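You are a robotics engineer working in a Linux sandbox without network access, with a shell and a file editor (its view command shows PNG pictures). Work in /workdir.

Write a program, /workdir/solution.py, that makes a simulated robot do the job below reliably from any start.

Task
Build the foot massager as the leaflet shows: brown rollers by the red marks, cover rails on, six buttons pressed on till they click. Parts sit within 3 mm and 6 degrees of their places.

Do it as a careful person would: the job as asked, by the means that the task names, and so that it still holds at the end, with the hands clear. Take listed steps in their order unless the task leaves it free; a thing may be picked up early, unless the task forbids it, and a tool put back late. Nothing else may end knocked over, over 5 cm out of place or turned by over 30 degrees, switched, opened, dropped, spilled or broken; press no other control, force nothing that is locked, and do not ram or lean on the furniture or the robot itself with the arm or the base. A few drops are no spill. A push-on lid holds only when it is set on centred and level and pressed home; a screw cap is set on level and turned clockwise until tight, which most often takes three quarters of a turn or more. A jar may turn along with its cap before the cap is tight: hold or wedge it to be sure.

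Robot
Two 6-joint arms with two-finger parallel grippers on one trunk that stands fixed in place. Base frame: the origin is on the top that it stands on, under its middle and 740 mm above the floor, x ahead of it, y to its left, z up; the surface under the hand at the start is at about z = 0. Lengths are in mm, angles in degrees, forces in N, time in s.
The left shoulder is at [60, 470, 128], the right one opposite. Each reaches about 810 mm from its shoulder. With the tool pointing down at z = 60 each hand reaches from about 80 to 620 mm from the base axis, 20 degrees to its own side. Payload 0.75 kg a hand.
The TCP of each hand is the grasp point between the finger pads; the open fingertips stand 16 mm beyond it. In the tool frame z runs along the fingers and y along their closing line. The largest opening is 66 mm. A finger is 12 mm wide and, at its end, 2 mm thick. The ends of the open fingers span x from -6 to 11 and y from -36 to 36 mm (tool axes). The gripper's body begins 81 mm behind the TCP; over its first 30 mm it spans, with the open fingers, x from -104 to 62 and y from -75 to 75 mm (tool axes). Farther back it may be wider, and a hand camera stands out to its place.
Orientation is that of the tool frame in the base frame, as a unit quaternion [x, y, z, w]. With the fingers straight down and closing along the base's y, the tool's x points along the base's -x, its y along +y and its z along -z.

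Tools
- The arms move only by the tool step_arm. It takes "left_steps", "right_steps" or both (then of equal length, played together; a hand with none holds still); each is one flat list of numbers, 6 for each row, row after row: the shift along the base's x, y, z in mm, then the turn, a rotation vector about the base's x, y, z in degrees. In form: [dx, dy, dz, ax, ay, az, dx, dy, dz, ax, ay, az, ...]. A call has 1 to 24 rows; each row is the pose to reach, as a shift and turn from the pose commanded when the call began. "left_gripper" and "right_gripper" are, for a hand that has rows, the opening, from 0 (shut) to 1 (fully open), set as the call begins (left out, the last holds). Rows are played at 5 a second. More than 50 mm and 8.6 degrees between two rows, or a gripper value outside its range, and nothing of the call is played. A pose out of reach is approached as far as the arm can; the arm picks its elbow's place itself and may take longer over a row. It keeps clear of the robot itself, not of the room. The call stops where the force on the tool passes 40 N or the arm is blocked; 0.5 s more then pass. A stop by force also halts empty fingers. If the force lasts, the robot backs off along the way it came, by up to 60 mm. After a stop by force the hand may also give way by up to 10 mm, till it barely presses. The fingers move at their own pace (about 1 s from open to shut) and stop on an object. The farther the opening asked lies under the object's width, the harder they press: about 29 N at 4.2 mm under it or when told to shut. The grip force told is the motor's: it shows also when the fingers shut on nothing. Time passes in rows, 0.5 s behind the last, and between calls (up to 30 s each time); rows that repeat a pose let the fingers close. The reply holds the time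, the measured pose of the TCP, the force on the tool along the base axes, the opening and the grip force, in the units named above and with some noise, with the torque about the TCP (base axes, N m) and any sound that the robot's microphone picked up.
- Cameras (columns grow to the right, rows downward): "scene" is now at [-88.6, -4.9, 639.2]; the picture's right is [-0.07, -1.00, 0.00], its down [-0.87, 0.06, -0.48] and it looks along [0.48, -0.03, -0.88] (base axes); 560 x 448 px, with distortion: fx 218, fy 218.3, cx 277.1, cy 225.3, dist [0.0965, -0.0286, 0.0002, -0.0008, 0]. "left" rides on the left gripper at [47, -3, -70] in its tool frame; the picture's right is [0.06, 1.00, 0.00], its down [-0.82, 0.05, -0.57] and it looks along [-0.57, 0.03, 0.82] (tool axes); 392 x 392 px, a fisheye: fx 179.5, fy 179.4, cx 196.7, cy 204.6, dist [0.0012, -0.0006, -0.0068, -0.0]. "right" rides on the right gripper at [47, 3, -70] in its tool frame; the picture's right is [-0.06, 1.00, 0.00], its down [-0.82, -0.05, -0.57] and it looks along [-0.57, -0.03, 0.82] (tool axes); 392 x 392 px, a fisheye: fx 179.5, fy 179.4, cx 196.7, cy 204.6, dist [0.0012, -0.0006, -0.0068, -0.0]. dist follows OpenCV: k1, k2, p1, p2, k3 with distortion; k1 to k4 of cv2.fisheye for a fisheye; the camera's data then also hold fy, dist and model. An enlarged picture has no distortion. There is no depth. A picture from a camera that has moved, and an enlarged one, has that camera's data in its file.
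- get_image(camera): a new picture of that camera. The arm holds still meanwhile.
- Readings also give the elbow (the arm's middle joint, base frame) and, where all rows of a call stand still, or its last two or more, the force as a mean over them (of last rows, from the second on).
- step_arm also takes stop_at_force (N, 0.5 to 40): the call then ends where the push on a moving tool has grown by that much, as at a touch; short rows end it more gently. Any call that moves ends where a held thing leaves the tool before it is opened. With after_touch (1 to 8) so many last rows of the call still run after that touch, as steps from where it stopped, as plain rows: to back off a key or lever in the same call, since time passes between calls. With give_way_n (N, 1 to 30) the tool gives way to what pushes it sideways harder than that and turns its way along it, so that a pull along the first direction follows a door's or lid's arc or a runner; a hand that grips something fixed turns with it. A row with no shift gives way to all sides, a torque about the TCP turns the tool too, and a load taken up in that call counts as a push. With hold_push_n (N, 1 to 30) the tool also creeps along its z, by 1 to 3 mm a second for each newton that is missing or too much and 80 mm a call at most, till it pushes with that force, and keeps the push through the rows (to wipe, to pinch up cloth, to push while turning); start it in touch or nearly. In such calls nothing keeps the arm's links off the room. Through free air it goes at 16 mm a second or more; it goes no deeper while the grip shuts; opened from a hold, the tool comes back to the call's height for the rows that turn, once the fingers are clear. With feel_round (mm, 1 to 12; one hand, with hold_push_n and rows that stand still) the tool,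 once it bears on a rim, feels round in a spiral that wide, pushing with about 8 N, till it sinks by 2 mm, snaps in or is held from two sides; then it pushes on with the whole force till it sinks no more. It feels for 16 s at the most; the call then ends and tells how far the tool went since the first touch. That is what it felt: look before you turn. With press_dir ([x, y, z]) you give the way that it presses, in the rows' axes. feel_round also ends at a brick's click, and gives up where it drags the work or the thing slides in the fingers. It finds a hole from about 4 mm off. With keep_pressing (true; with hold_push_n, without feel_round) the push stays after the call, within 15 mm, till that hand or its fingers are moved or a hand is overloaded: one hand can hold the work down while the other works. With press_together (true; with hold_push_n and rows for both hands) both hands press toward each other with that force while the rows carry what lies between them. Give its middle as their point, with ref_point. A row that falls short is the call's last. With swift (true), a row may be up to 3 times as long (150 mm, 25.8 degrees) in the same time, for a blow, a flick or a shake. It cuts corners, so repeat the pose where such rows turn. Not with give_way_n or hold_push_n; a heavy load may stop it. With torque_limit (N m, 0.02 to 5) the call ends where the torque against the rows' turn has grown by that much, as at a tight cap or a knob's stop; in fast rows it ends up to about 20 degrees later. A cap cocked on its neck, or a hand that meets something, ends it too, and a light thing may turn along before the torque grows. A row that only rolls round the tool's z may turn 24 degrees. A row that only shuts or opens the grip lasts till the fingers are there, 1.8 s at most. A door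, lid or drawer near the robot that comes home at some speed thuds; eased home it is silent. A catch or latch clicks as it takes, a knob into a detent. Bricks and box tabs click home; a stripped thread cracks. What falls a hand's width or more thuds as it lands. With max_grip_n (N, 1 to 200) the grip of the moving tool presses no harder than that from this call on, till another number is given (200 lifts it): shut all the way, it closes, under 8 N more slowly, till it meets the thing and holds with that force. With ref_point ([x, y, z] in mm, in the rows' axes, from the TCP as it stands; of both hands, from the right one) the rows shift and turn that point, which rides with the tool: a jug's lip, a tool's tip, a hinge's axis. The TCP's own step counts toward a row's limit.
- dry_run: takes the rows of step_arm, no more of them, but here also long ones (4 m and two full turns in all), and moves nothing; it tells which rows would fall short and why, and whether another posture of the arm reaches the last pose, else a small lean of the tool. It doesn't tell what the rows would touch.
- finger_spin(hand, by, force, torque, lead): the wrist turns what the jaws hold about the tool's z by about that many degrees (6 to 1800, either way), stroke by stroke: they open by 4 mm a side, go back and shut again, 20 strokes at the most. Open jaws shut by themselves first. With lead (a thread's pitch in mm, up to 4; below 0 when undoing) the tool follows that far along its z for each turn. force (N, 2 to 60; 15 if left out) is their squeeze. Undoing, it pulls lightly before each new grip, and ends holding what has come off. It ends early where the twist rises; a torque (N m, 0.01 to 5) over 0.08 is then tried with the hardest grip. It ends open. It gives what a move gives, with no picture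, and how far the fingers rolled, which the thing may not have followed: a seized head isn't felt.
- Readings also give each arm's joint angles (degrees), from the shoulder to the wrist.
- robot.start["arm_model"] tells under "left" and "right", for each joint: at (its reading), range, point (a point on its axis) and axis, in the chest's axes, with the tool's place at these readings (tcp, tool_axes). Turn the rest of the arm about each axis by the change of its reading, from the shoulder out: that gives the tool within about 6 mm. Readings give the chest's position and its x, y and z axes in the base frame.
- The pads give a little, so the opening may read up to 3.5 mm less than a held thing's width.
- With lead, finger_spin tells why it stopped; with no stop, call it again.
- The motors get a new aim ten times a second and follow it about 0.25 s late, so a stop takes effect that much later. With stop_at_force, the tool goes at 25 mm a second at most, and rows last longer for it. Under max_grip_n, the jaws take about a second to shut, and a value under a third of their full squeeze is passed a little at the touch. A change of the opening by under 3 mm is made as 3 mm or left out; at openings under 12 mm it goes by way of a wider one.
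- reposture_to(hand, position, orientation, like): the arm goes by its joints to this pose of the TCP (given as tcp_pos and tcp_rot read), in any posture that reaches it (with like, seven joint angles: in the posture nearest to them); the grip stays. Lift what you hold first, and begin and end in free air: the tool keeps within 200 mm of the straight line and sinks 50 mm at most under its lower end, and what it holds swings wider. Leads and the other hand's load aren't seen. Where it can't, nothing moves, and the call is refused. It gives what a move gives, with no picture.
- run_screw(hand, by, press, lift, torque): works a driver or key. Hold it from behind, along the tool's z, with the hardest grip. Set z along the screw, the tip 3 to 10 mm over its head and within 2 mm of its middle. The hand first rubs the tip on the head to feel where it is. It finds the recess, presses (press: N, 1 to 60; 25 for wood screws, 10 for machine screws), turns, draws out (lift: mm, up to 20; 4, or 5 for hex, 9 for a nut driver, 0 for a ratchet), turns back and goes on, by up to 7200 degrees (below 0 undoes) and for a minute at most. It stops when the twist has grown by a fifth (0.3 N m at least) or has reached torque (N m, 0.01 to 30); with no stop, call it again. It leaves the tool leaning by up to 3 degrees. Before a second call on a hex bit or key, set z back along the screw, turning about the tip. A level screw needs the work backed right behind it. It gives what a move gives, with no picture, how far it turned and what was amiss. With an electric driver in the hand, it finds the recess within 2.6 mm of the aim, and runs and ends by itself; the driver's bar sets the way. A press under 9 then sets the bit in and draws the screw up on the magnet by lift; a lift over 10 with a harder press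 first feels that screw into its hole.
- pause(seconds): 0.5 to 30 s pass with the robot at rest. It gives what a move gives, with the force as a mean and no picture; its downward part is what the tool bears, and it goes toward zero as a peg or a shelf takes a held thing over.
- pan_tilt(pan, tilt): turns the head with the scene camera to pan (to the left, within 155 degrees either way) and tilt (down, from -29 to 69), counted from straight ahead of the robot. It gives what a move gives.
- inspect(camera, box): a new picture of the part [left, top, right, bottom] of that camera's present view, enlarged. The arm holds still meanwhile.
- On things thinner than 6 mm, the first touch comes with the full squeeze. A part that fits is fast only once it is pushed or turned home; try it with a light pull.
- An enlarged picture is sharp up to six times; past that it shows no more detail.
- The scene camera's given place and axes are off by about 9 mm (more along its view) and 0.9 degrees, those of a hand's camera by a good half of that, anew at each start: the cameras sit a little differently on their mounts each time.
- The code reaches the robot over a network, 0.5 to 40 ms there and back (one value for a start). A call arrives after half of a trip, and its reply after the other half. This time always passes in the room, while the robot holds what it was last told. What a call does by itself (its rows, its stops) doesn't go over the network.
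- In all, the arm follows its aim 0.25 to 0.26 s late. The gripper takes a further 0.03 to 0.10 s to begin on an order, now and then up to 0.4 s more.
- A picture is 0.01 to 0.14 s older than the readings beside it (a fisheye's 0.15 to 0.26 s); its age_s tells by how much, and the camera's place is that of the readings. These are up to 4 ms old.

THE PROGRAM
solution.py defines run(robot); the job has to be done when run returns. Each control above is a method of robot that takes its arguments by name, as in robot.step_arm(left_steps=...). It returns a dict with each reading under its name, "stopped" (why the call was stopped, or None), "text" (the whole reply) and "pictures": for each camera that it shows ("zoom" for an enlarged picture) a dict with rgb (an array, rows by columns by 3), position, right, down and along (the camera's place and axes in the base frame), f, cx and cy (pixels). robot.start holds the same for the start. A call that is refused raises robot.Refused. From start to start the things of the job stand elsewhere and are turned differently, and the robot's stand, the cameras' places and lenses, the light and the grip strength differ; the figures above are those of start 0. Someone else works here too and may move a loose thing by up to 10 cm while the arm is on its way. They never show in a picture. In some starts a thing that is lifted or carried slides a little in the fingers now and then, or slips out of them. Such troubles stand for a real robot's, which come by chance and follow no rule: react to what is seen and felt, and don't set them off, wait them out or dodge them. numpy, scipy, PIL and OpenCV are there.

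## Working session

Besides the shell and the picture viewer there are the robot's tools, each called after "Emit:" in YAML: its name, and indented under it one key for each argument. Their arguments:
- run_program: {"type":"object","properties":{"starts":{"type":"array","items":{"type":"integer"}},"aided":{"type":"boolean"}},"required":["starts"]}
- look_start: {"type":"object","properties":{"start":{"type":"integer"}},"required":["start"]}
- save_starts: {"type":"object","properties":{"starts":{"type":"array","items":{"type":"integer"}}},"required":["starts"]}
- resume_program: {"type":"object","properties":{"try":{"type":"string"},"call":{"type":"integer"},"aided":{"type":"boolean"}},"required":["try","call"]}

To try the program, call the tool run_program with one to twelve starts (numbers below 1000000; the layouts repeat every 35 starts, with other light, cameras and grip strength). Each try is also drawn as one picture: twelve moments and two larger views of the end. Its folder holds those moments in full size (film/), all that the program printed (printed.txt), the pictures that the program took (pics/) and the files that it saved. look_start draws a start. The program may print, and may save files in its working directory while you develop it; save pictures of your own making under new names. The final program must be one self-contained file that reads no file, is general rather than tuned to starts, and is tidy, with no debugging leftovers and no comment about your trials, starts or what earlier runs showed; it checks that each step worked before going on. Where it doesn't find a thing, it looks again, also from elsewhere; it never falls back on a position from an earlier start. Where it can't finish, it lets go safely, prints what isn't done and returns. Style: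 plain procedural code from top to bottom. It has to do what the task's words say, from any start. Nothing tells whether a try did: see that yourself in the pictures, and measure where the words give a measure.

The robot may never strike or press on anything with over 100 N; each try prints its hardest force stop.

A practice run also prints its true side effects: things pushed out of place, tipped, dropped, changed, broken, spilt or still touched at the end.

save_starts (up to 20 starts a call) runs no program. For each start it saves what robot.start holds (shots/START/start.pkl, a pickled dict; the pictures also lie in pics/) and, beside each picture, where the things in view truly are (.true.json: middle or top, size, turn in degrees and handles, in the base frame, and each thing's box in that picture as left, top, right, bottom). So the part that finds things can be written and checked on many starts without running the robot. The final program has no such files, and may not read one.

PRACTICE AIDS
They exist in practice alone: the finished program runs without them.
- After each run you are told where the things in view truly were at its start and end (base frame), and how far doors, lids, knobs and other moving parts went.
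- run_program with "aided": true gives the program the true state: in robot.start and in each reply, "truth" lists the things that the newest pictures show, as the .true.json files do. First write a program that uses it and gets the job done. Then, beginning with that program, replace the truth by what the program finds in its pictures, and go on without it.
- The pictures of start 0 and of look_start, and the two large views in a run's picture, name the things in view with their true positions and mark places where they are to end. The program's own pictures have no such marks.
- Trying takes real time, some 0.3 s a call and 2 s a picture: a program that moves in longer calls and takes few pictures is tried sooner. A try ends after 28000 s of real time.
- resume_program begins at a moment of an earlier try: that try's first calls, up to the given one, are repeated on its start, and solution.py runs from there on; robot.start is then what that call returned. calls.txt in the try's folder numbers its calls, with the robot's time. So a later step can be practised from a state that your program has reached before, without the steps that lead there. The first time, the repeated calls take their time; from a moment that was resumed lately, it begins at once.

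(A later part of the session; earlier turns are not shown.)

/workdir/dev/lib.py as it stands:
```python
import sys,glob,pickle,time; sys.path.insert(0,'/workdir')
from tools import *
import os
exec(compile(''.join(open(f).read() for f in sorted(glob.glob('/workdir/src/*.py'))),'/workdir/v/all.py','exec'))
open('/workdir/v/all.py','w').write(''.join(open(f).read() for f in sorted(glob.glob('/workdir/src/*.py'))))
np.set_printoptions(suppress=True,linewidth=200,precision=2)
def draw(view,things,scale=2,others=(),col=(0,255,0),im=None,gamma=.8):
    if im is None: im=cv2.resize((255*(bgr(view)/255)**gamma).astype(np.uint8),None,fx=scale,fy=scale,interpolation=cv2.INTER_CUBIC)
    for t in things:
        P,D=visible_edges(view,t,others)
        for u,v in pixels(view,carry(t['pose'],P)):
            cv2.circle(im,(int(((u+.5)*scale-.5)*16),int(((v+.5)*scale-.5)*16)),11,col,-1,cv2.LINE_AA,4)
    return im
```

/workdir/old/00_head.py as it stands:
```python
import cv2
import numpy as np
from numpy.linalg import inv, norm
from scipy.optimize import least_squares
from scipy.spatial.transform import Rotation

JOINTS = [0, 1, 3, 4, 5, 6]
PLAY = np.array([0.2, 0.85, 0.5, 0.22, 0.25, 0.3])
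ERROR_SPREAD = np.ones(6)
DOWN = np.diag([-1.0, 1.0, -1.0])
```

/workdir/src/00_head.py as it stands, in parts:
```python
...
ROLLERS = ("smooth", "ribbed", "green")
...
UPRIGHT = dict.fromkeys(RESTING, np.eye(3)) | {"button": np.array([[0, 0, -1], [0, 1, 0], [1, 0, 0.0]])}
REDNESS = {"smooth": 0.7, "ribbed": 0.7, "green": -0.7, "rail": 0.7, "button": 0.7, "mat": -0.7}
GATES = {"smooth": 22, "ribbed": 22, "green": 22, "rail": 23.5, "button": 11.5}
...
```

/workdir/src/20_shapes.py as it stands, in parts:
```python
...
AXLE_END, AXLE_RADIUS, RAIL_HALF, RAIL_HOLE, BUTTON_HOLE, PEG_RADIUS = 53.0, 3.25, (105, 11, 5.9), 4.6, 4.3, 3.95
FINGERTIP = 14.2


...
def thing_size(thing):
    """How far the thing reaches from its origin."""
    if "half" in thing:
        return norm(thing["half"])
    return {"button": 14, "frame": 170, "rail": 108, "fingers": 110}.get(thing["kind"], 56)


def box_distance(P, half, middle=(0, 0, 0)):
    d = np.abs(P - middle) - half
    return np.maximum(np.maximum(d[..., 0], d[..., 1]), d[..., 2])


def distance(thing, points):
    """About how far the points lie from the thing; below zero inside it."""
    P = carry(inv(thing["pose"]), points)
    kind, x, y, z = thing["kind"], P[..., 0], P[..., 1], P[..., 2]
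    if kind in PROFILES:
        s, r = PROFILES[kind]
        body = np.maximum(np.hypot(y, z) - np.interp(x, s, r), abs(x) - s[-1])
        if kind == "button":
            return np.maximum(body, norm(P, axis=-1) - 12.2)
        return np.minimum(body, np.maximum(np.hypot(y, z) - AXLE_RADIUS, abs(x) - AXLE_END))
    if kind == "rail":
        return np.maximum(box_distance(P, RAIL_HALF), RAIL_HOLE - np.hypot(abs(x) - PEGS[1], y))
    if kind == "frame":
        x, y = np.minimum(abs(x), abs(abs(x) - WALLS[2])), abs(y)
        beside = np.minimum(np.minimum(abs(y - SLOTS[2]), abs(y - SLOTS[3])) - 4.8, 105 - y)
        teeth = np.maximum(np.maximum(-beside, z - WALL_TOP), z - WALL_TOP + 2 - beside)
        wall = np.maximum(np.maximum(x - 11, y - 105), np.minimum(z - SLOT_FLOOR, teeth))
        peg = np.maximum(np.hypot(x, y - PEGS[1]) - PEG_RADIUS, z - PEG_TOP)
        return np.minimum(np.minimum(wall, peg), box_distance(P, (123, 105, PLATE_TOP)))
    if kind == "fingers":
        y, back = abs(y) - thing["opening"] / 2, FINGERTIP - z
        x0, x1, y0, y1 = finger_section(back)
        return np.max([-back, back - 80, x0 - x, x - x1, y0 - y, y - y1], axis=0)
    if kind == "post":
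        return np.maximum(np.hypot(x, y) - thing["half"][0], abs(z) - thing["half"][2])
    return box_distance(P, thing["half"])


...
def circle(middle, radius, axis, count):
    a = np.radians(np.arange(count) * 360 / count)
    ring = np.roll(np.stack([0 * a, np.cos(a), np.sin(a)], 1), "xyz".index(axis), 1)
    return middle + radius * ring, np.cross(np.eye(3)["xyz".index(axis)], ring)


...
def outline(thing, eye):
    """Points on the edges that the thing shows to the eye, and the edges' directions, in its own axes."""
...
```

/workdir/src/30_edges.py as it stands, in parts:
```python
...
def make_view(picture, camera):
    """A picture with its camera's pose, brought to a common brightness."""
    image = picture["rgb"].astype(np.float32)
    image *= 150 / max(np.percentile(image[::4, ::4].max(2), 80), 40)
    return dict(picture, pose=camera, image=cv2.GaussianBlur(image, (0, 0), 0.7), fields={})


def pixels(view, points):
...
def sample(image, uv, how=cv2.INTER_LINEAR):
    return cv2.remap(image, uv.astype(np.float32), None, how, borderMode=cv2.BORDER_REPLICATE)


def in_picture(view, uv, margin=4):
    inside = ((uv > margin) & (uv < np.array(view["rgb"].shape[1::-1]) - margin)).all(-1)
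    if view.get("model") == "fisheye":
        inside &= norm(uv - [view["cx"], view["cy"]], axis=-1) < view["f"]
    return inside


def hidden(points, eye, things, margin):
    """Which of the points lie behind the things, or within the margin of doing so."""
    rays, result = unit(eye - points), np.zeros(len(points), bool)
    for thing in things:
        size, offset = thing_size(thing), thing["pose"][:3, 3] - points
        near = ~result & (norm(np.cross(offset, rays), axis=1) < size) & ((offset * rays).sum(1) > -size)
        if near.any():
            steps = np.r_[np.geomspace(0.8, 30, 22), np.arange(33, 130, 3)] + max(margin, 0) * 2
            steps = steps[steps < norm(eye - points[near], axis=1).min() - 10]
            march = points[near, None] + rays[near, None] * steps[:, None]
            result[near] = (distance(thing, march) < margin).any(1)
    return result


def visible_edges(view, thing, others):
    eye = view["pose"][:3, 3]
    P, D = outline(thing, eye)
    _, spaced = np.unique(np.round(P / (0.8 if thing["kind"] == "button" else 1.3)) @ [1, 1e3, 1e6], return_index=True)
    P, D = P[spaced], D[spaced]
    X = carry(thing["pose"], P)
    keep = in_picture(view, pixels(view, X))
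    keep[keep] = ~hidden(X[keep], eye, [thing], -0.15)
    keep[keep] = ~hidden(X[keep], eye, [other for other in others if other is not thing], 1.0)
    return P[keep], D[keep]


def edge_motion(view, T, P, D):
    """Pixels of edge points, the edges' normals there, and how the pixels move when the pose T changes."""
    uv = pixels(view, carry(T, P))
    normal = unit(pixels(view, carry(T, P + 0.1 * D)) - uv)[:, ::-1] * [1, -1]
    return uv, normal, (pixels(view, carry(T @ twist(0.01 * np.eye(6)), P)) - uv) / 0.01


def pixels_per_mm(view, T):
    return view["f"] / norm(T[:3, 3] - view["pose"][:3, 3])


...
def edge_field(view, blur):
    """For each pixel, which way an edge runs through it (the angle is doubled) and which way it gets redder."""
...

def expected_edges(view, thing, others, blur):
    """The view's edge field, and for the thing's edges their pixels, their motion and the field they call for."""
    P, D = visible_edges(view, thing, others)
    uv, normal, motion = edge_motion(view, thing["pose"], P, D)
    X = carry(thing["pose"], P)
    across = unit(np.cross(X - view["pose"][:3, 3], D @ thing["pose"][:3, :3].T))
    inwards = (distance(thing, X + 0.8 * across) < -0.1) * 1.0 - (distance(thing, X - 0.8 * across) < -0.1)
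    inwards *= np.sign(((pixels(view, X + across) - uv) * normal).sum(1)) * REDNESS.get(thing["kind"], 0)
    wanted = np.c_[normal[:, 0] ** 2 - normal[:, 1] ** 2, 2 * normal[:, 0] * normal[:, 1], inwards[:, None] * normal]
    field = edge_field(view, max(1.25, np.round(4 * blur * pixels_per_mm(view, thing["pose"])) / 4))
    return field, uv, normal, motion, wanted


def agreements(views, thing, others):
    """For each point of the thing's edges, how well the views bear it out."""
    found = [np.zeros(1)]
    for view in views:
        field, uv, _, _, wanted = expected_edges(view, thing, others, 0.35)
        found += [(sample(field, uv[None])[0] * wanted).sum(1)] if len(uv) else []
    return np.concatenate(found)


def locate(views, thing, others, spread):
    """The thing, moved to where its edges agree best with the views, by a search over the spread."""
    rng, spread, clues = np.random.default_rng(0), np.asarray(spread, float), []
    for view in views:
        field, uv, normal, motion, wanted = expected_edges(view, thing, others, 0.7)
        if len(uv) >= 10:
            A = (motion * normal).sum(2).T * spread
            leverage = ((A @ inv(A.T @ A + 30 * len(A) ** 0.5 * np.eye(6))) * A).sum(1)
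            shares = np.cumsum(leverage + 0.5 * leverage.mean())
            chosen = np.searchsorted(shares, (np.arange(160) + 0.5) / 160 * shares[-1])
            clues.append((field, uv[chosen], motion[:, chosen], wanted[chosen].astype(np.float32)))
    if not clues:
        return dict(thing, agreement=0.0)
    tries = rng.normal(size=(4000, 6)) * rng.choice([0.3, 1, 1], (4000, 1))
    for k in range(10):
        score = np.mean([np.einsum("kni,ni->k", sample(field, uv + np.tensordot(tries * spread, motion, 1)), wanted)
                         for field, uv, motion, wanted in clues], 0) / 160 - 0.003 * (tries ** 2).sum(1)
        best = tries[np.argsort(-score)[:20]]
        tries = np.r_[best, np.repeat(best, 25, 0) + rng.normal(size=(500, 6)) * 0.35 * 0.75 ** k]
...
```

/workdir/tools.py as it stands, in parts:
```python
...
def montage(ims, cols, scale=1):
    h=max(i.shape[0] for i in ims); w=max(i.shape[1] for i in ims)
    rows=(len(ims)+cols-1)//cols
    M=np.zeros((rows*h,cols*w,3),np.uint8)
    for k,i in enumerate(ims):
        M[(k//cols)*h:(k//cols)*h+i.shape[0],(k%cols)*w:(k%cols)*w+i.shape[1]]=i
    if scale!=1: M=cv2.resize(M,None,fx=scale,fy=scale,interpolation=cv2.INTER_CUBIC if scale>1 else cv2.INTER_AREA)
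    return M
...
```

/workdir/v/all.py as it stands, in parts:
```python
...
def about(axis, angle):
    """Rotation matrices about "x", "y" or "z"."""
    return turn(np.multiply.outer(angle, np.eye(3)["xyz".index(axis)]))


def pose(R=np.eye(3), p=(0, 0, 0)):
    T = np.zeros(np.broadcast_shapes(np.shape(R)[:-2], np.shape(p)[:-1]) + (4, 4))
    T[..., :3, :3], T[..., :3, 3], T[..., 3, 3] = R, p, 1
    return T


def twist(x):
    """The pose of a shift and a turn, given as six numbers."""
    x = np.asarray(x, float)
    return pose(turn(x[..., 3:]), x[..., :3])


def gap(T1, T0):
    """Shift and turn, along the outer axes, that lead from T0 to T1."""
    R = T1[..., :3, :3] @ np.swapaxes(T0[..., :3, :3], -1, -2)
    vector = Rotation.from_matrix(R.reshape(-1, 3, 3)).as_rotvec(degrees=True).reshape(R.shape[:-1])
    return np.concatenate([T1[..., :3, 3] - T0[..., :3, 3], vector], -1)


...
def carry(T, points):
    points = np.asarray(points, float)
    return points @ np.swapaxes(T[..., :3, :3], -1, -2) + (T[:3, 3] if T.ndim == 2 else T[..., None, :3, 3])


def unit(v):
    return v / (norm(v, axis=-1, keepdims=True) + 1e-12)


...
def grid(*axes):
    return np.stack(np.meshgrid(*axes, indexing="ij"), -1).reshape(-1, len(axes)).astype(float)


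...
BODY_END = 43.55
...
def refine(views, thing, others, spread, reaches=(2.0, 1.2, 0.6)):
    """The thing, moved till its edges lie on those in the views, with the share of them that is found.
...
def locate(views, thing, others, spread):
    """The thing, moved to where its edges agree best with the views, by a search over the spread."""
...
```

View /workdir/runs/017_start7/film.png

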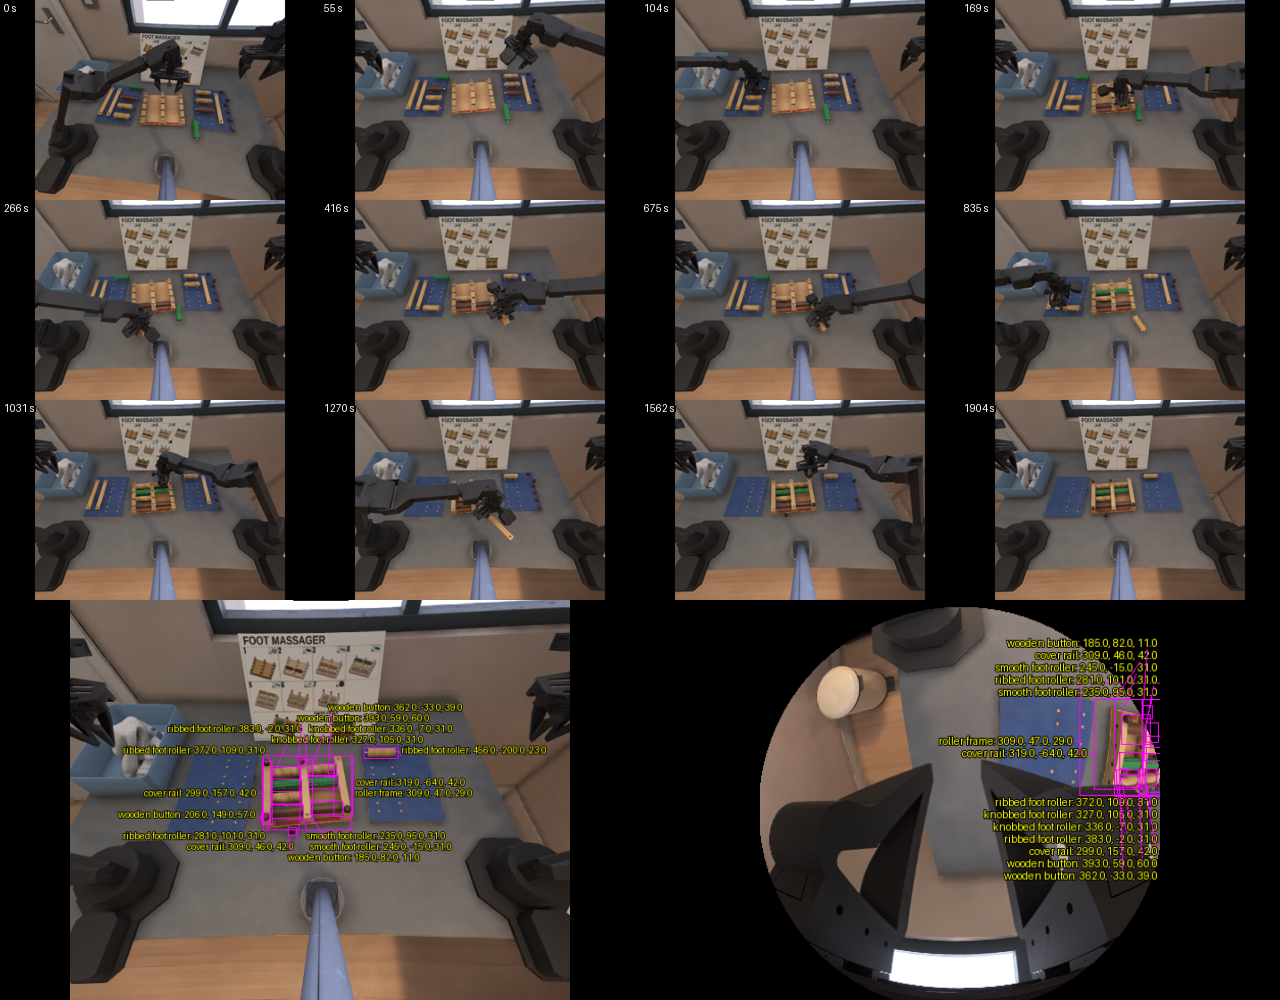

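```bash
cd /workdir; export OMP_NUM_THREADS=1; python3 -c "
from tools import *
ims=[cv2.imread('runs/017_start7/'+n+'.jpg') for n in ['f035_ribbed','f036_ribbed','f056_ribbed','f207_button','f208_button','f210_button']]
print([i.shape for i in ims])
cv2.imwrite('v/a.png',montage(ims,3,0.75))
ims=[cv2.imread('runs/017_start7/'+n+'.jpg') for n in ['f144_frame','f209_frame']]
print([i.shape for i in ims])
cv2.imwrite('v/b.png',montage(ims,1,1))
"
```

```text
[(588, 588, 3), (588, 588, 3), (588, 588, 3), (588, 588, 3), (588, 588, 3), (588, 588, 3)]
[(588, 1176, 3), (588, 1176, 3)]
```

View /workdir/v/a.png

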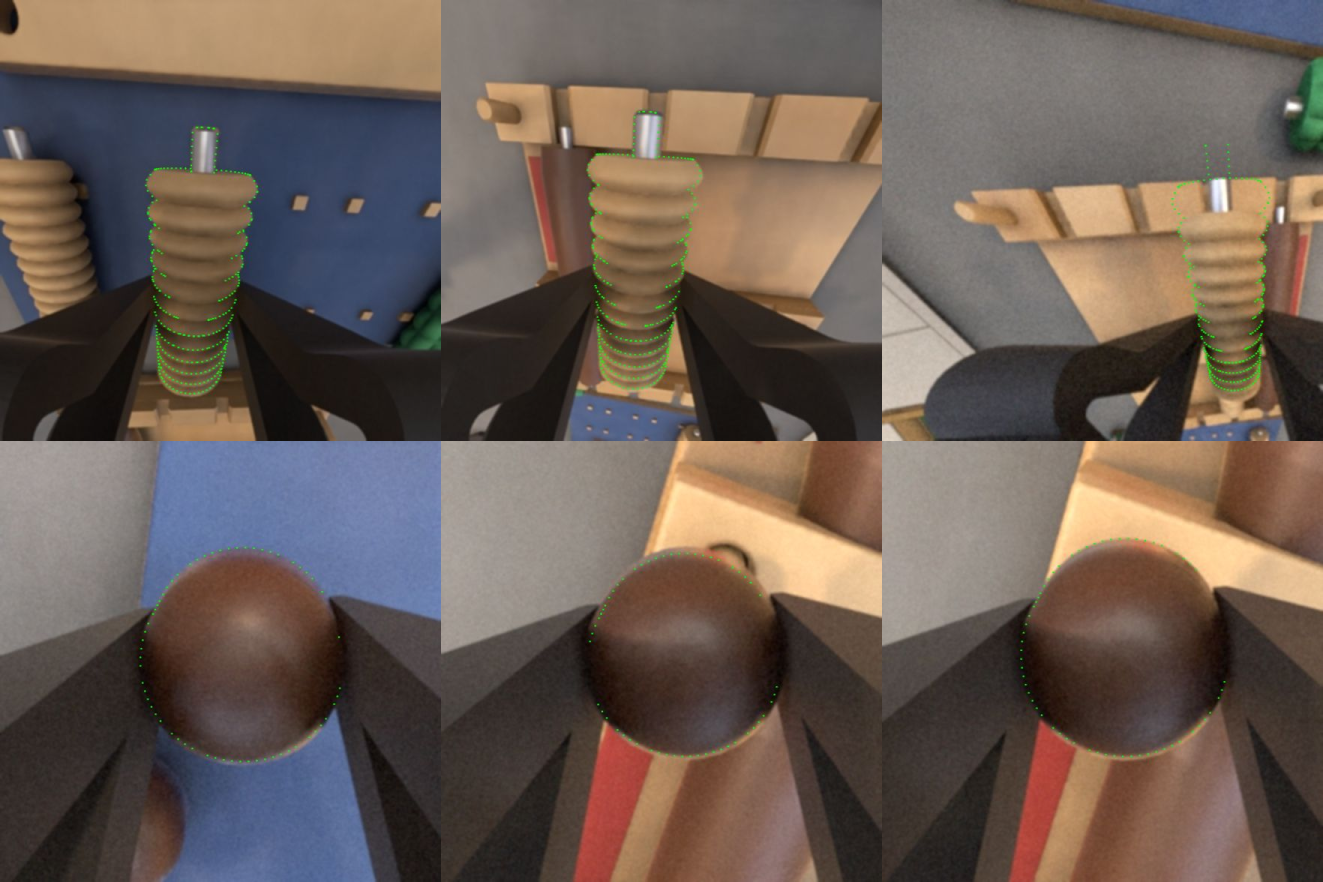

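View /workdir/v/b.png

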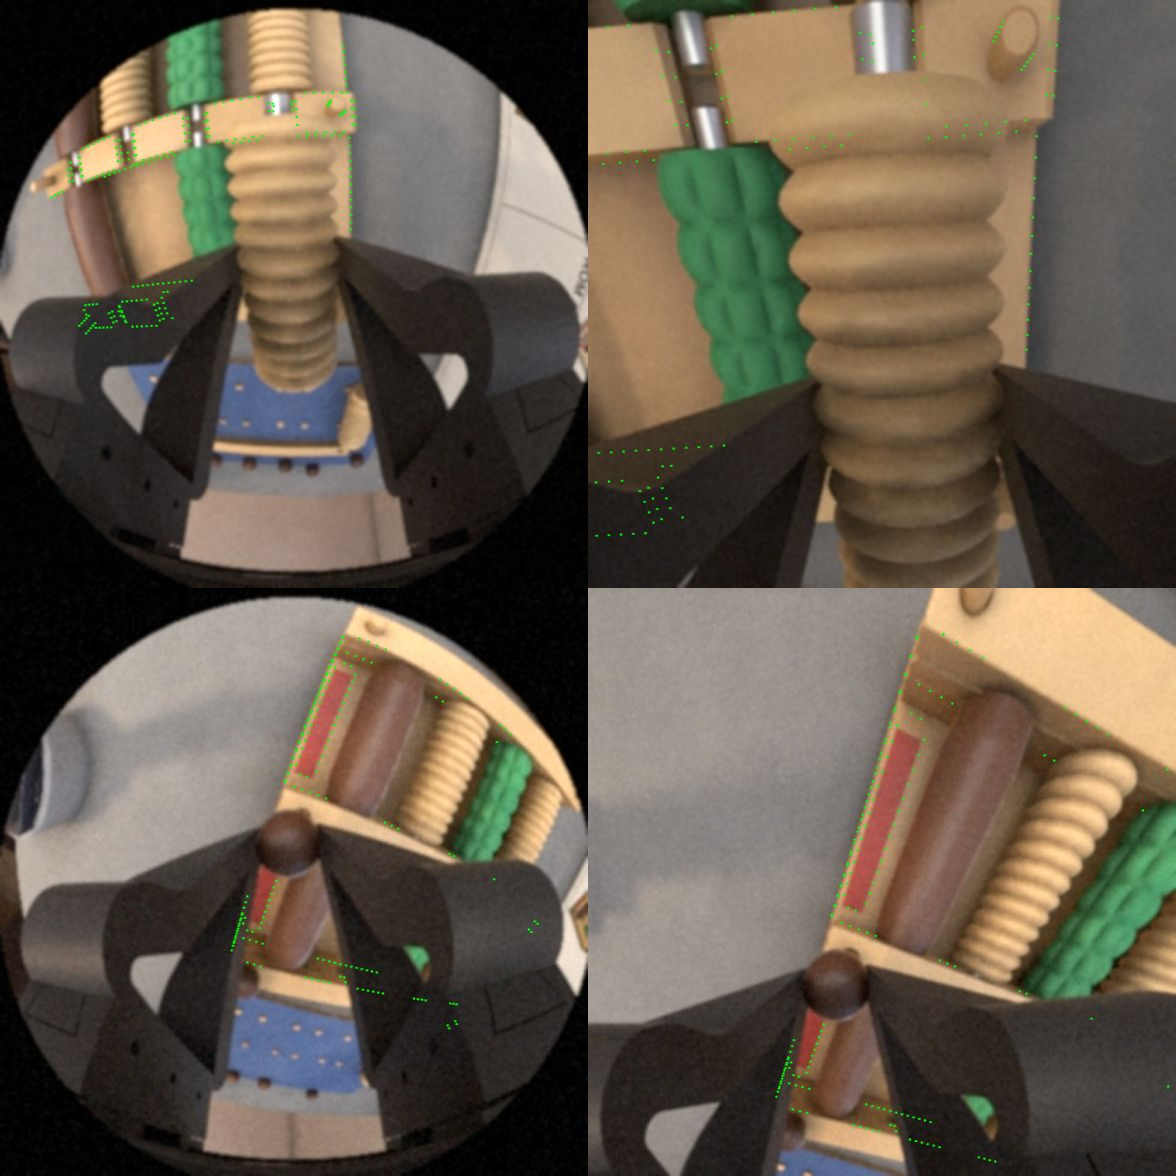

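```bash
cd /workdir; export OMP_NUM_THREADS=1; python3 -c "
from tools import *
ims=[cv2.imread('runs/017_start7/'+n+'.jpg') for n in ['f202_frame','f229_frame','f238_frame','f253_frame']]
cv2.imwrite('v/b.png',montage(ims,2,.75))
"
```

```text
(no output)
```

View /workdir/v/b.png

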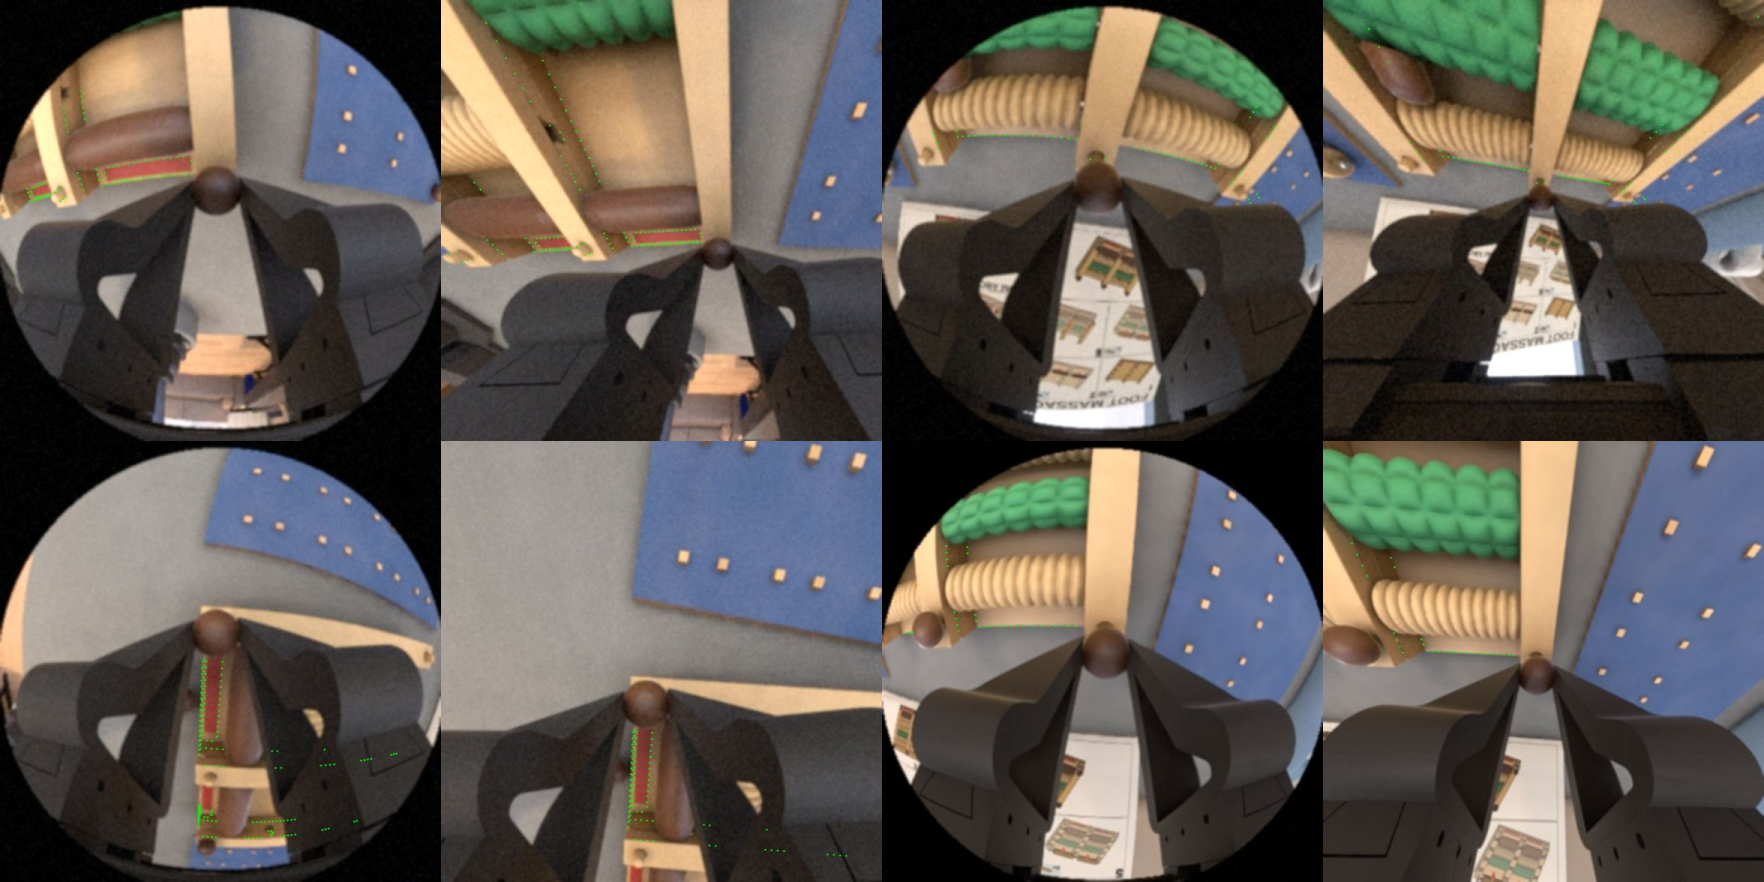

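```bash
cd /workdir; export OMP_NUM_THREADS=1
python3 - <<'E'
import re
p='src/30_edges.py'; s=open(p).read()
old=s[s.index('def hidden('):s.index('def edge_motion(')]
new='''def hidden(points, eye, things, margin):
    """Which of the points lie behind the things, or within the margin of doing so."""
    rays, lengths, result = unit(eye - points), norm(eye - points, axis=1)[:, None], np.zeros(len(points), bool)
    steps = np.r_[np.geomspace(0.8, 30, 22), np.arange(33, 150, 3)] + max(margin, 0) * 2
    for thing in things:
        size, offset = thing_size(thing), thing["pose"][:3, 3] - points
        near = ~result & (norm(np.cross(offset, rays), axis=1) < size) & ((offset * rays).sum(1) > -size)
        if near.any():
            skipped = np.maximum(lengths[near] - 165, 0) * (norm(thing["pose"][:3, 3] - eye) < 125)
            march = points[near, None] + rays[near, None] * np.minimum(skipped + steps, lengths[near] - 10)[..., None]
            result[near] = (distance(thing, march) < margin).any(1)
    return result


def visible_edges(view, thing, others):
    """The points of the thing's edges that the view shows, and the edges' directions. Its rails count to a frame."""
    eye, found = view["pose"][:3, 3], []
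    pieces = [thing] + [dict(part, pose=thing["pose"] @ part["pose"]) for part in thing.get("parts", [])]
    for piece in pieces:
        if piece is thing or piece["kind"] == "rail":
            P, D = outline(piece, eye)
            spacing = 0.8 if piece["kind"] in ("button", "peg") else 1.3
            _, spaced = np.unique(np.round(P / spacing) @ [1, 1e3, 1e6], return_index=True)
            X, D = carry(piece["pose"], P[spaced]), D[spaced] @ piece["pose"][:3, :3].T
            keep = in_picture(view, pixels(view, X))
            keep[keep] = ~hidden(X[keep], eye, [other for other in others if other is not thing], 1.0)
            keep[keep] = ~hidden(X[keep], eye, [other for other in pieces if other is not piece], 0.2)
            keep[keep] = ~hidden(X[keep], eye, [piece], -0.15)
            found.append((carry(inv(thing["pose"]), X[keep]), D[keep] @ thing["pose"][:3, :3]))
    return [np.concatenate(part) for part in zip(*found)]


'''
s=s.replace(old,new); open(p,'w').write(s)
p='src/20_shapes.py'; s=open(p).read()
s=s.replace('''        return np.max([-back, back - 80, x0 - x, x - x1, y0 - y, y - y1], axis=0)''','''        slider = np.max([SLIDER[0] - back, back - 100, -25 - x, x - SLIDER[1], SLIDER[2] - y, y - SLIDER[3]], axis=0)
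        return np.minimum(slider, np.max([-back, back - 80, x0 - x, x - x1, y0 - y, y - y1], axis=0))''')
s=s.replace("FINGERTIP = 14.2\n","FINGERTIP, SLIDER = 14.2, (48, 27, 6, 45)\n")
open(p,'w').write(s)
E
cat > dev/h1.py <<'E'
exec(open('/workdir/dev/lib.py').read())
rec,W=pickle.load(open('runs/017_start7/log.pkl','rb'))
R={r[0][:4]:r for r in rec}
def views(n): return [make_view(v,v['pose']) for v in R[n][1]]
E
cat > dev/h2.py <<'E'
exec(open('/workdir/dev/h1.py').read())
ims=[]
for n in ['f209','f021','f002']:
    v=views(n)[0]; f=[o for o in R[n][3] if o['kind']=='fingers'][0]
    uv=grid(np.arange(2,392,5),np.arange(2,392,5)); d=(uv-[v['cx'],v['cy']])/v['f']; t=norm(d,axis=1)
    X=carry(v['pose'],np.c_[unit(d)*np.sin(t)[:,None],np.cos(t)]*200)
    h=hidden(X,v['pose'][:3,3],[f],1.0)&(t<1)
    im=draw(v,[],1.5,gamma=.6)
    for u in uv[h]: cv2.circle(im,tuple((u*1.5).astype(int).tolist()),1,(0,255,0),-1)
    cv2.circle(im,(int(v['cx']*1.5),int(v['cy']*1.5)),int(v['f']*1.5),(0,0,255),1)
    ims.append(im)
cv2.imwrite('v/a.png',montage(ims,3))
E
python3 dev/h2.py
```

```text
(no output)
```

View /workdir/v/a.png

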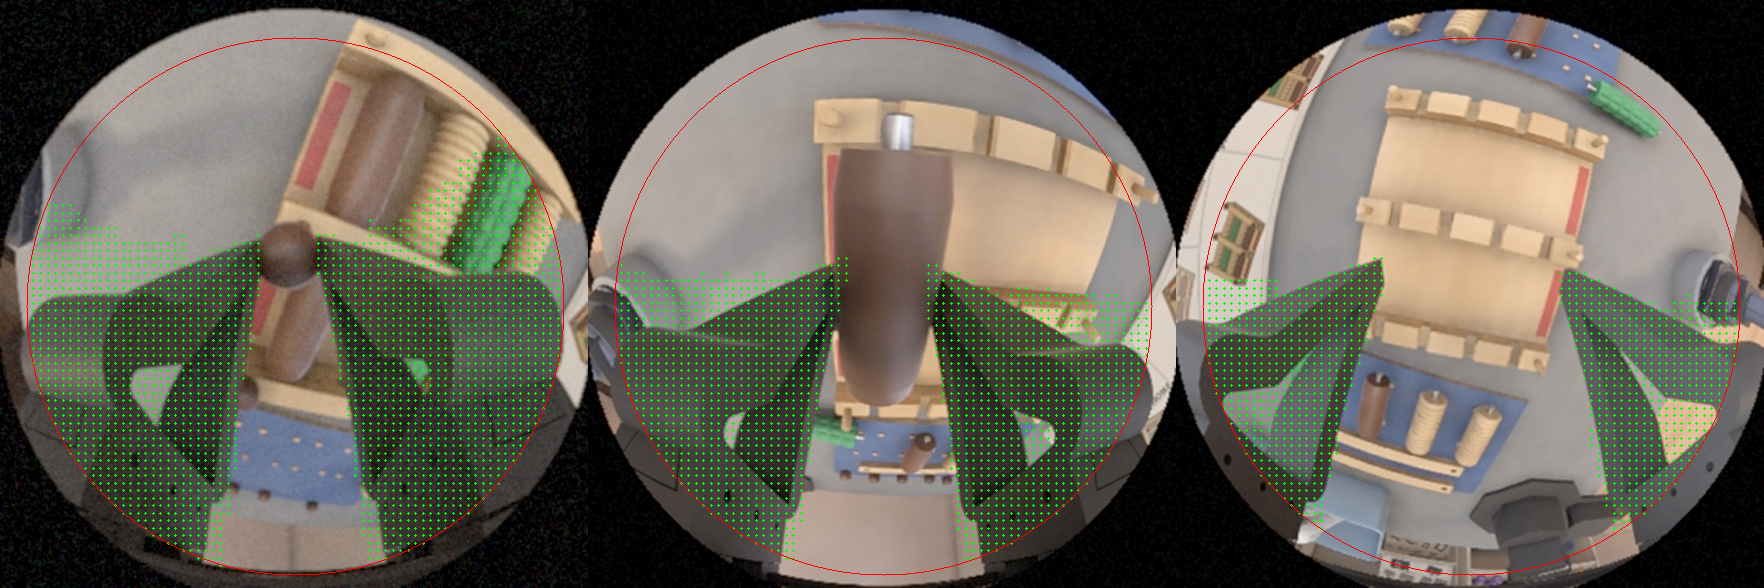

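```bash
cd /workdir; export OMP_NUM_THREADS=1; python3 - <<'E'
p='src/20_shapes.py'; s=open(p).read()
s=s.replace('''        slider = np.max([SLIDER[0] - back, back - 100, -25 - x, x - SLIDER[1], SLIDER[2] - y, y - SLIDER[3]], axis=0)
        return np.minimum(slider, np.max([-back, back - 80, x0 - x, x - x1, y0 - y, y - y1], axis=0))''','''        slider = box_distance(np.stack([x, y, back], -1), (25, 20, 20), (-1, 27, 69))
        return np.minimum(slider, np.max([-back, back - 50, x0 - x, x - x1, y0 - y, y - y1], axis=0))''')
s=s.replace("FINGERTIP, SLIDER = 14.2, (48, 27, 6, 45)\n","FINGERTIP = 14.2\n")
open(p,'w').write(s)
E
python3 dev/h2.py; python3 -c "
import cv2; cv2.imwrite('v/a.png',cv2.resize(cv2.imread('v/a.png'),None,fx=.7,fy=.7,interpolation=cv2.INTER_AREA))"
cat > dev/h3.py <<'E'
exec(open('/workdir/dev/h1.py').read())
for n,(name,vs,(rough,spread),others,res) in R.items():
    if res['kind']!='frame' or int(n[1:])<20: continue
    V=views(n); hand=[o for o in others if o['kind']=='fingers']
    nf=[k for k,o in enumerate(others) if o['kind']=='fingers'][0]
    hand=others[:nf+2]; on=others[nf+2:]
    T0=pose(about('z',-84.7),[302.5,46,0.3])
    parts=[{'kind':o['kind'],'pose':inv(res['pose'])@o['pose']} for o in on]
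    if int(n[1:])>208: parts=[p for p in parts if p['kind']!='button']
    fr={'kind':'frame','pose':T0@twist([2,-2,1,0,0,1]),'parts':parts}; sp=[4,4,2,.5,.5,2]
    t=time.time()
    for share in (1,.4): fr=locate(V[:1],fr,hand,np.multiply(sp,share))
    f=refine(V[:1],fr,hand,sp,(2.5,1.5,.8))
    print(n,len(parts),gap(f['pose'],T0),'agr %.2f sh %.2f n %d'%(f['agreement'],f['share'],f['count']),'sd',np.sqrt(np.diag(inv(f['sureness'])))[:3],'%.1f'%(time.time()-t))
E
python3 dev/h3.py
```

```text
f021 0 [-0.25  0.23  0.48  0.05 -0.23 -0.08] agr 0.80 sh 0.87 n 275 sd [0.11 0.12 0.18] 0.1
f023 0 [-0.73 -0.32  0.72 -0.07 -0.32 -0.14] agr 0.74 sh 0.83 n 237 sd [0.1  0.1  0.18] 0.1
f029 1 [ 0.02  0.18  0.03 -0.21 -0.05 -0.03] agr 0.70 sh 0.80 n 226 sd [0.13 0.14 0.21] 0.1
f031 1 [ 0.43 -0.09 -1.23 -0.   -0.01 -0.02] agr 0.73 sh 0.80 n 222 sd [0.12 0.11 0.2 ] 0.1
f043 2 [-0.18 -0.16  0.09  0.19 -0.12 -0.09] agr 0.76 sh 0.87 n 270 sd [0.1  0.13 0.17] 0.1
f045 2 [-0.36 -0.24  0.13  0.13 -0.08 -0.15] agr 0.77 sh 0.82 n 249 sd [0.08 0.12 0.12] 0.1
f111 3 [-0.17  0.1  -0.4   0.26 -0.05 -0.08] agr 0.76 sh 0.83 n 253 sd [0.11 0.13 0.17] 0.1
f113 3 [-0.24 -0.08 -0.29  0.16  0.16 -0.1 ] agr 0.80 sh 0.79 n 222 sd [0.09 0.12 0.14] 0.1
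f119 4 [ 0.37  0.34  0.54 -0.21  0.3   0.09] agr 0.76 sh 0.80 n 244 sd [0.1  0.13 0.2 ] 0.1
f121 4 [ 0.18  0.42  0.49 -0.24  0.38  0.04] agr 0.75 sh 0.81 n 203 sd [0.09 0.14 0.17] 0.1
f127 5 [ 0.34 -0.2   0.28  0.36  0.14 -0.13] agr 0.71 sh 0.76 n 133 sd [0.15 0.25 0.33] 0.1
f129 5 [-0.36 -0.52 -0.52 -0.09  0.19 -0.22] agr 0.76 sh 0.77 n 155 sd [0.12 0.15 0.31] 0.1
f135 6 [ 0.65 -0.64  0.72 -0.24 -0.1   0.05] agr 0.72 sh 0.68 n 115 sd [0.3  0.14 0.32] 0.1
f137 6 [ 0.63 -0.21  0.79  0.33  0.34 -0.03] agr 0.71 sh 0.67 n 107 sd [0.16 0.12 0.3 ] 0.1
f144 6 [0.5  0.05 0.44 0.37 0.11 0.06] agr 0.77 sh 0.72 n 130 sd [0.25 0.14 0.33] 0.1
f151 6 [ 0.46 -0.18  0.74  0.02  0.36  0.1 ] agr 0.77 sh 0.72 n 115 sd [0.31 0.14 0.34] 0.1
f153 6 [ 0.67 -0.68  0.14  0.    0.35  0.11] agr 0.74 sh 0.68 n 93 sd [0.17 0.13 0.32] 0.1
f159 7 [ 0.28 -0.27  0.92  0.18  0.19  0.22] agr 0.83 sh 0.81 n 113 sd [0.64 0.22 0.92] 0.1
f161 7 [ 0.37  0.18  0.29  0.18 -0.13  0.12] agr 0.86 sh 0.86 n 83 sd [0.63 0.29 0.81] 0.1
f168 7 [-0.08 -0.54 -0.77 -0.    0.13 -0.17] agr 0.77 sh 0.86 n 193 sd [0.49 0.15 0.61] 0.1
f170 7 [-0.25 -0.57 -0.25  0.13  0.14 -0.31] agr 0.78 sh 0.80 n 115 sd [0.44 0.2  0.51] 0.1
f176 8 [-0.69 -0.17  0.51  0.32  0.01 -0.11] agr 0.77 sh 0.81 n 291 sd [0.24 0.11 0.23] 0.2
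f178 8 [-0.71 -0.06  0.45  0.26  0.1  -0.13] agr 0.82 sh 0.81 n 236 sd [0.24 0.09 0.26] 0.1
f180 8 [-0.48 -0.22  0.56  0.27  0.01 -0.13] agr 0.78 sh 0.83 n 227 sd [0.25 0.09 0.27] 0.1
f191 9 [ 0.71 -0.72  1.3   0.08  0.22 -0.06] agr 0.73 sh 0.90 n 160 sd [0.77 0.27 0.95] 0.1
f193 9 [ 0.47  0.1   0.78  0.09 -0.    0.16] agr 0.80 sh 0.91 n 97 sd [0.65 0.36 0.66] 0.1
f200 10 [ 0.05 -0.27  0.85  0.37  0.25  0.11] agr 0.79 sh 0.87 n 261 sd [0.2  0.15 0.32] 0.1
f202 10 [-0.27 -0.5   0.66  0.45 -0.06 -0.07] agr 0.78 sh 0.88 n 197 sd [0.21 0.16 0.39] 0.1
f209 10 [ 1.03 -0.23  0.11  0.04 -0.24  0.08] agr 0.72 sh 0.77 n 267 sd [0.16 0.15 0.28] 0.2
f211 10 [ 0.88  0.   -0.34 -0.02  0.2   0.06] agr 0.75 sh 0.78 n 240 sd [0.16 0.15 0.28] 0.2
f218 10 [ 0.06  0.47  0.6   0.23 -0.11  0.15] agr 0.74 sh 0.83 n 170 sd [0.22 0.21 0.38] 0.1
f220 10 [ 0.2   0.42  0.34  0.34 -0.12  0.25] agr 0.81 sh 0.91 n 126 sd [0.26 0.3  0.4 ] 0.1
f227 10 [ 0.64  0.12  0.57  0.04 -0.24  0.26] agr 0.78 sh 0.84 n 252 sd [0.11 0.17 0.33] 0.1
f229 10 [ 0.05 -0.77 -1.25 -0.12 -0.29  0.28] agr 0.80 sh 0.82 n 215 sd [0.12 0.18 0.34] 0.1
f236 10 [ 1.08  0.29  0.16  0.17  0.39 -0.02] agr 0.61 sh 0.77 n 253 sd [0.35 0.14 0.49] 0.2
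f238 10 [ 1.12  0.23  0.33  0.37  0.23 -0.05] agr 0.70 sh 0.73 n 256 sd [0.19 0.14 0.37] 0.2
f251 10 [-0.42 -0.24 -0.75  0.02 -0.09  0.14] agr 0.72 sh 0.79 n 185 sd [0.22 0.21 0.38] 0.1
f253 10 [-0.27 -0.58 -0.42 -0.32 -0.14  0.02] agr 0.70 sh 0.76 n 139 sd [0.2  0.21 0.4 ] 0.1
```

View /workdir/v/a.png

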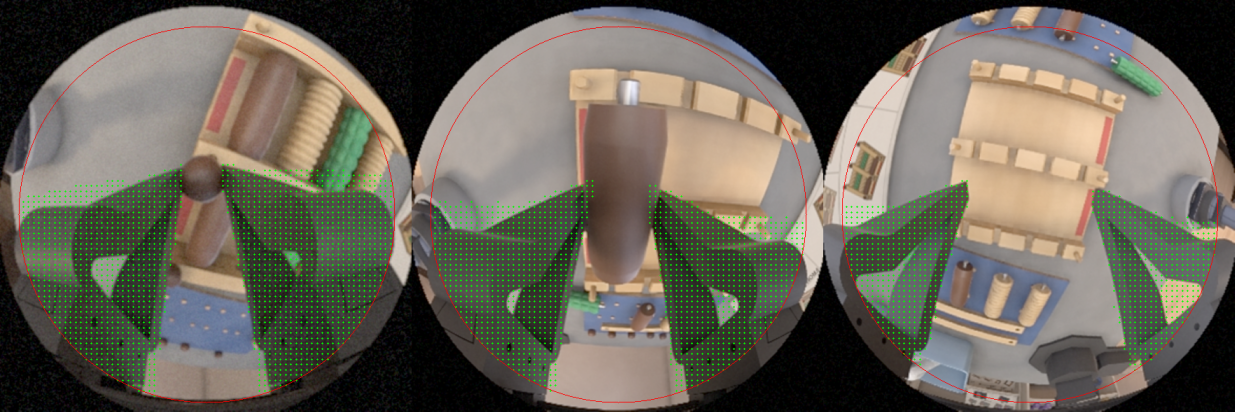

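```bash
cd /workdir; export OMP_NUM_THREADS=1; python3 - <<'E'
p='src/30_edges.py'; s=open(p).read()
old=s[s.index('def expected_edges('):]
new='''def expected_edges(view, thing, others, blur):
    """The view's edge field, and for the thing's edges their pixels, normals, motion, weight and the field due."""
    P, D = visible_edges(view, thing, others)
    uv, normal, motion = edge_motion(view, thing["pose"], P, D)
    X, roller = carry(thing["pose"], P), thing["kind"] in ROLLERS
    across = unit(np.cross(X - view["pose"][:3, 3], D @ thing["pose"][:3, :3].T))
    inwards = (distance(thing, X + 0.8 * across) < -0.1) * 1.0 - (distance(thing, X - 0.8 * across) < -0.1)
    inwards *= np.sign(((pixels(view, X + across) - uv) * normal).sum(1))
    inwards *= np.where(roller & (abs(P[:, 0]) > BODY_END + 0.5), REDNESS["axle"], REDNESS.get(thing["kind"], 0))
    wanted = np.c_[normal[:, 0] ** 2 - normal[:, 1] ** 2, 2 * normal[:, 0] * normal[:, 1], inwards[:, None] * normal]
    field = edge_field(view, max(1.25, np.round(4 * blur * pixels_per_mm(view, thing["pose"])) / 4))
    return field, uv, normal, motion, 1.0 + ENDW * (roller & (abs(P[:, 0]) > BODY_END - 2)), wanted.astype(np.float32)


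def match(field, uv, wanted):
    """How well the field at these pixels is as wanted. The right change of tint counts for it, a wrong one hardly."""
    terms = sample(field, uv) * wanted
    return terms[..., 0] + terms[..., 1] + np.maximum(terms[..., 2] + terms[..., 3], CLIP)


def agreement(views, thing, others):
    """How well the views bear the thing's edges out: about 0 if not at all, and about 1 if well."""
    total, weights = 0.0, 10.0
    for view in views:
        field, uv, _, _, weight, wanted = expected_edges(view, thing, others, 0.35)
        if len(uv):
            total, weights = total + match(field, uv[None], wanted)[0] @ weight, weights + weight.sum()
    return total / weights


def locate(views, thing, others, spread):
    """The thing, moved to where its edges agree best with the views, by a search over the spread."""
    rng, spread, clues = np.random.default_rng(0), np.asarray(spread, float), []
    for view in views:
        field, uv, normal, motion, weight, wanted = expected_edges(view, thing, others, 0.7)
        if len(uv) >= 10:
            A = (motion * normal).sum(2).T * spread
            leverage = ((A @ inv(A.T @ A + 30 * len(A) ** 0.5 * np.eye(6))) * A).sum(1)
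            shares = np.cumsum(weight * (leverage + 0.5 * leverage.mean()))
            chosen = np.searchsorted(shares, (np.arange(160) + 0.5) / 160 * shares[-1])
            clues.append((field, uv[chosen], motion[:, chosen], wanted[chosen]))
    if not clues:
        return thing
    tries = rng.normal(size=(4000, 6)) * rng.choice([0.3, 1, 1], (4000, 1))
    for k in range(10):
        score = np.mean([match(field, uv + np.tensordot(tries * spread, motion, 1), wanted).mean(1)
                         for field, uv, motion, wanted in clues], 0) - 0.003 * (tries ** 2).sum(1)
        best = tries[np.argsort(-score)[:20]]
        tries = np.r_[best, np.repeat(best, 25, 0) + rng.normal(size=(500, 6)) * 0.35 * 0.75 ** k]
    return dict(thing, pose=thing["pose"] @ twist(best[0] * spread))


def fit_shape(views, rough, others, spread, reaches=(1.5, 1.0, 0.7)):
    """The thing as the views show it near the rough pose, with how well they bear it out."""
    thing = locate(views, locate(views, rough, others, spread), others, np.multiply(spread, 0.5))
    thing = refine(views, thing, others, spread, reaches)
    return dict(thing, agreement=agreement(views, thing, others))


ENDW, CLIP = 2, -0.1
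'''
s=s.replace(old,new); open(p,'w').write(s)
p='src/00_head.py'; s=open(p).read()
s=s.replace('"button": 0.7, "mat": -0.7}','"button": 0.7, "axle": -0.7, "mat": -0.7}'); open(p,'w').write(s)
E
cat > dev/h4.py <<'E'
exec(open('/workdir/dev/h1.py').read())
rng=np.random.default_rng(1)
items=[(n,views(n),r) for n,r in R.items() if r[4]['kind'] in ROLLERS and norm(r[4]['pose'][:3,3])<30]
items=items[:14]+items[-12:]
for ENDW,CLIP in [(0,-9),(0,-.1),(2,-.1),(5,-.1)]:
    out=[]; ag=[]; dev=[]; badag=[]
    for n,V,(name,_,(rough,spread),others,res) in items:
        ref=fit_shape(V,rough,others,[1,.5,1,.01,2,1]); bad=0
        for k in range(3):
            f=fit_shape(V,dict(rough,pose=ref['pose']@twist(rng.normal(size=6)*[4,.3,3,0,5,1])),others,[4,.7,3,.01,6,1.5])
            d=gap(f['pose'],ref['pose'])
            if norm(d[:3])>2.5: bad+=1; badag.append(f['agreement'])
            else: dev.append(d)
        out.append(bad); ag.append(ref['agreement'])
    print(ENDW,CLIP,''.join(map(str,out)),'agr min %.2f'%min(ag),'dev',np.std(dev,0),'bad',np.array(badag))
E
python3 dev/h4.py
```

```text
0 -9 01000000000001000123032011 agr min 0.40 dev [0.09 0.06 0.59 0.02 1.17 0.22] bad [0.72 0.34 0.57 0.48 0.44 0.87 0.86 0.87 0.65 0.66 0.64 0.87 0.86 0.64 0.42]
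0 -0.1 00000000000002200013031010 agr min 0.45 dev [0.06 0.06 0.45 0.04 0.98 0.22] bad [0.41 0.34 0.71 0.71 0.51 0.88 0.87 0.86 0.66 0.66 0.67 0.87 0.65]
2 -0.1 00011000000002000123033001 agr min 0.43 dev [0.11 0.05 0.52 0.03 0.99 0.15] bad [0.75 0.91 0.35 0.41 0.5  0.63 0.58 0.93 0.93 0.93 0.56 0.55 0.56 0.93 0.93 0.92 0.38]
5 -0.1 00002100000003000223033000 agr min 0.39 dev [0.18 0.1  0.54 0.05 1.97 0.21] bad [0.92 0.62 0.66 0.39 0.39 0.35 0.45 0.5  0.7  0.36 0.97 0.98 0.98 0.47 0.47 0.47 0.96 0.98 0.48]
```

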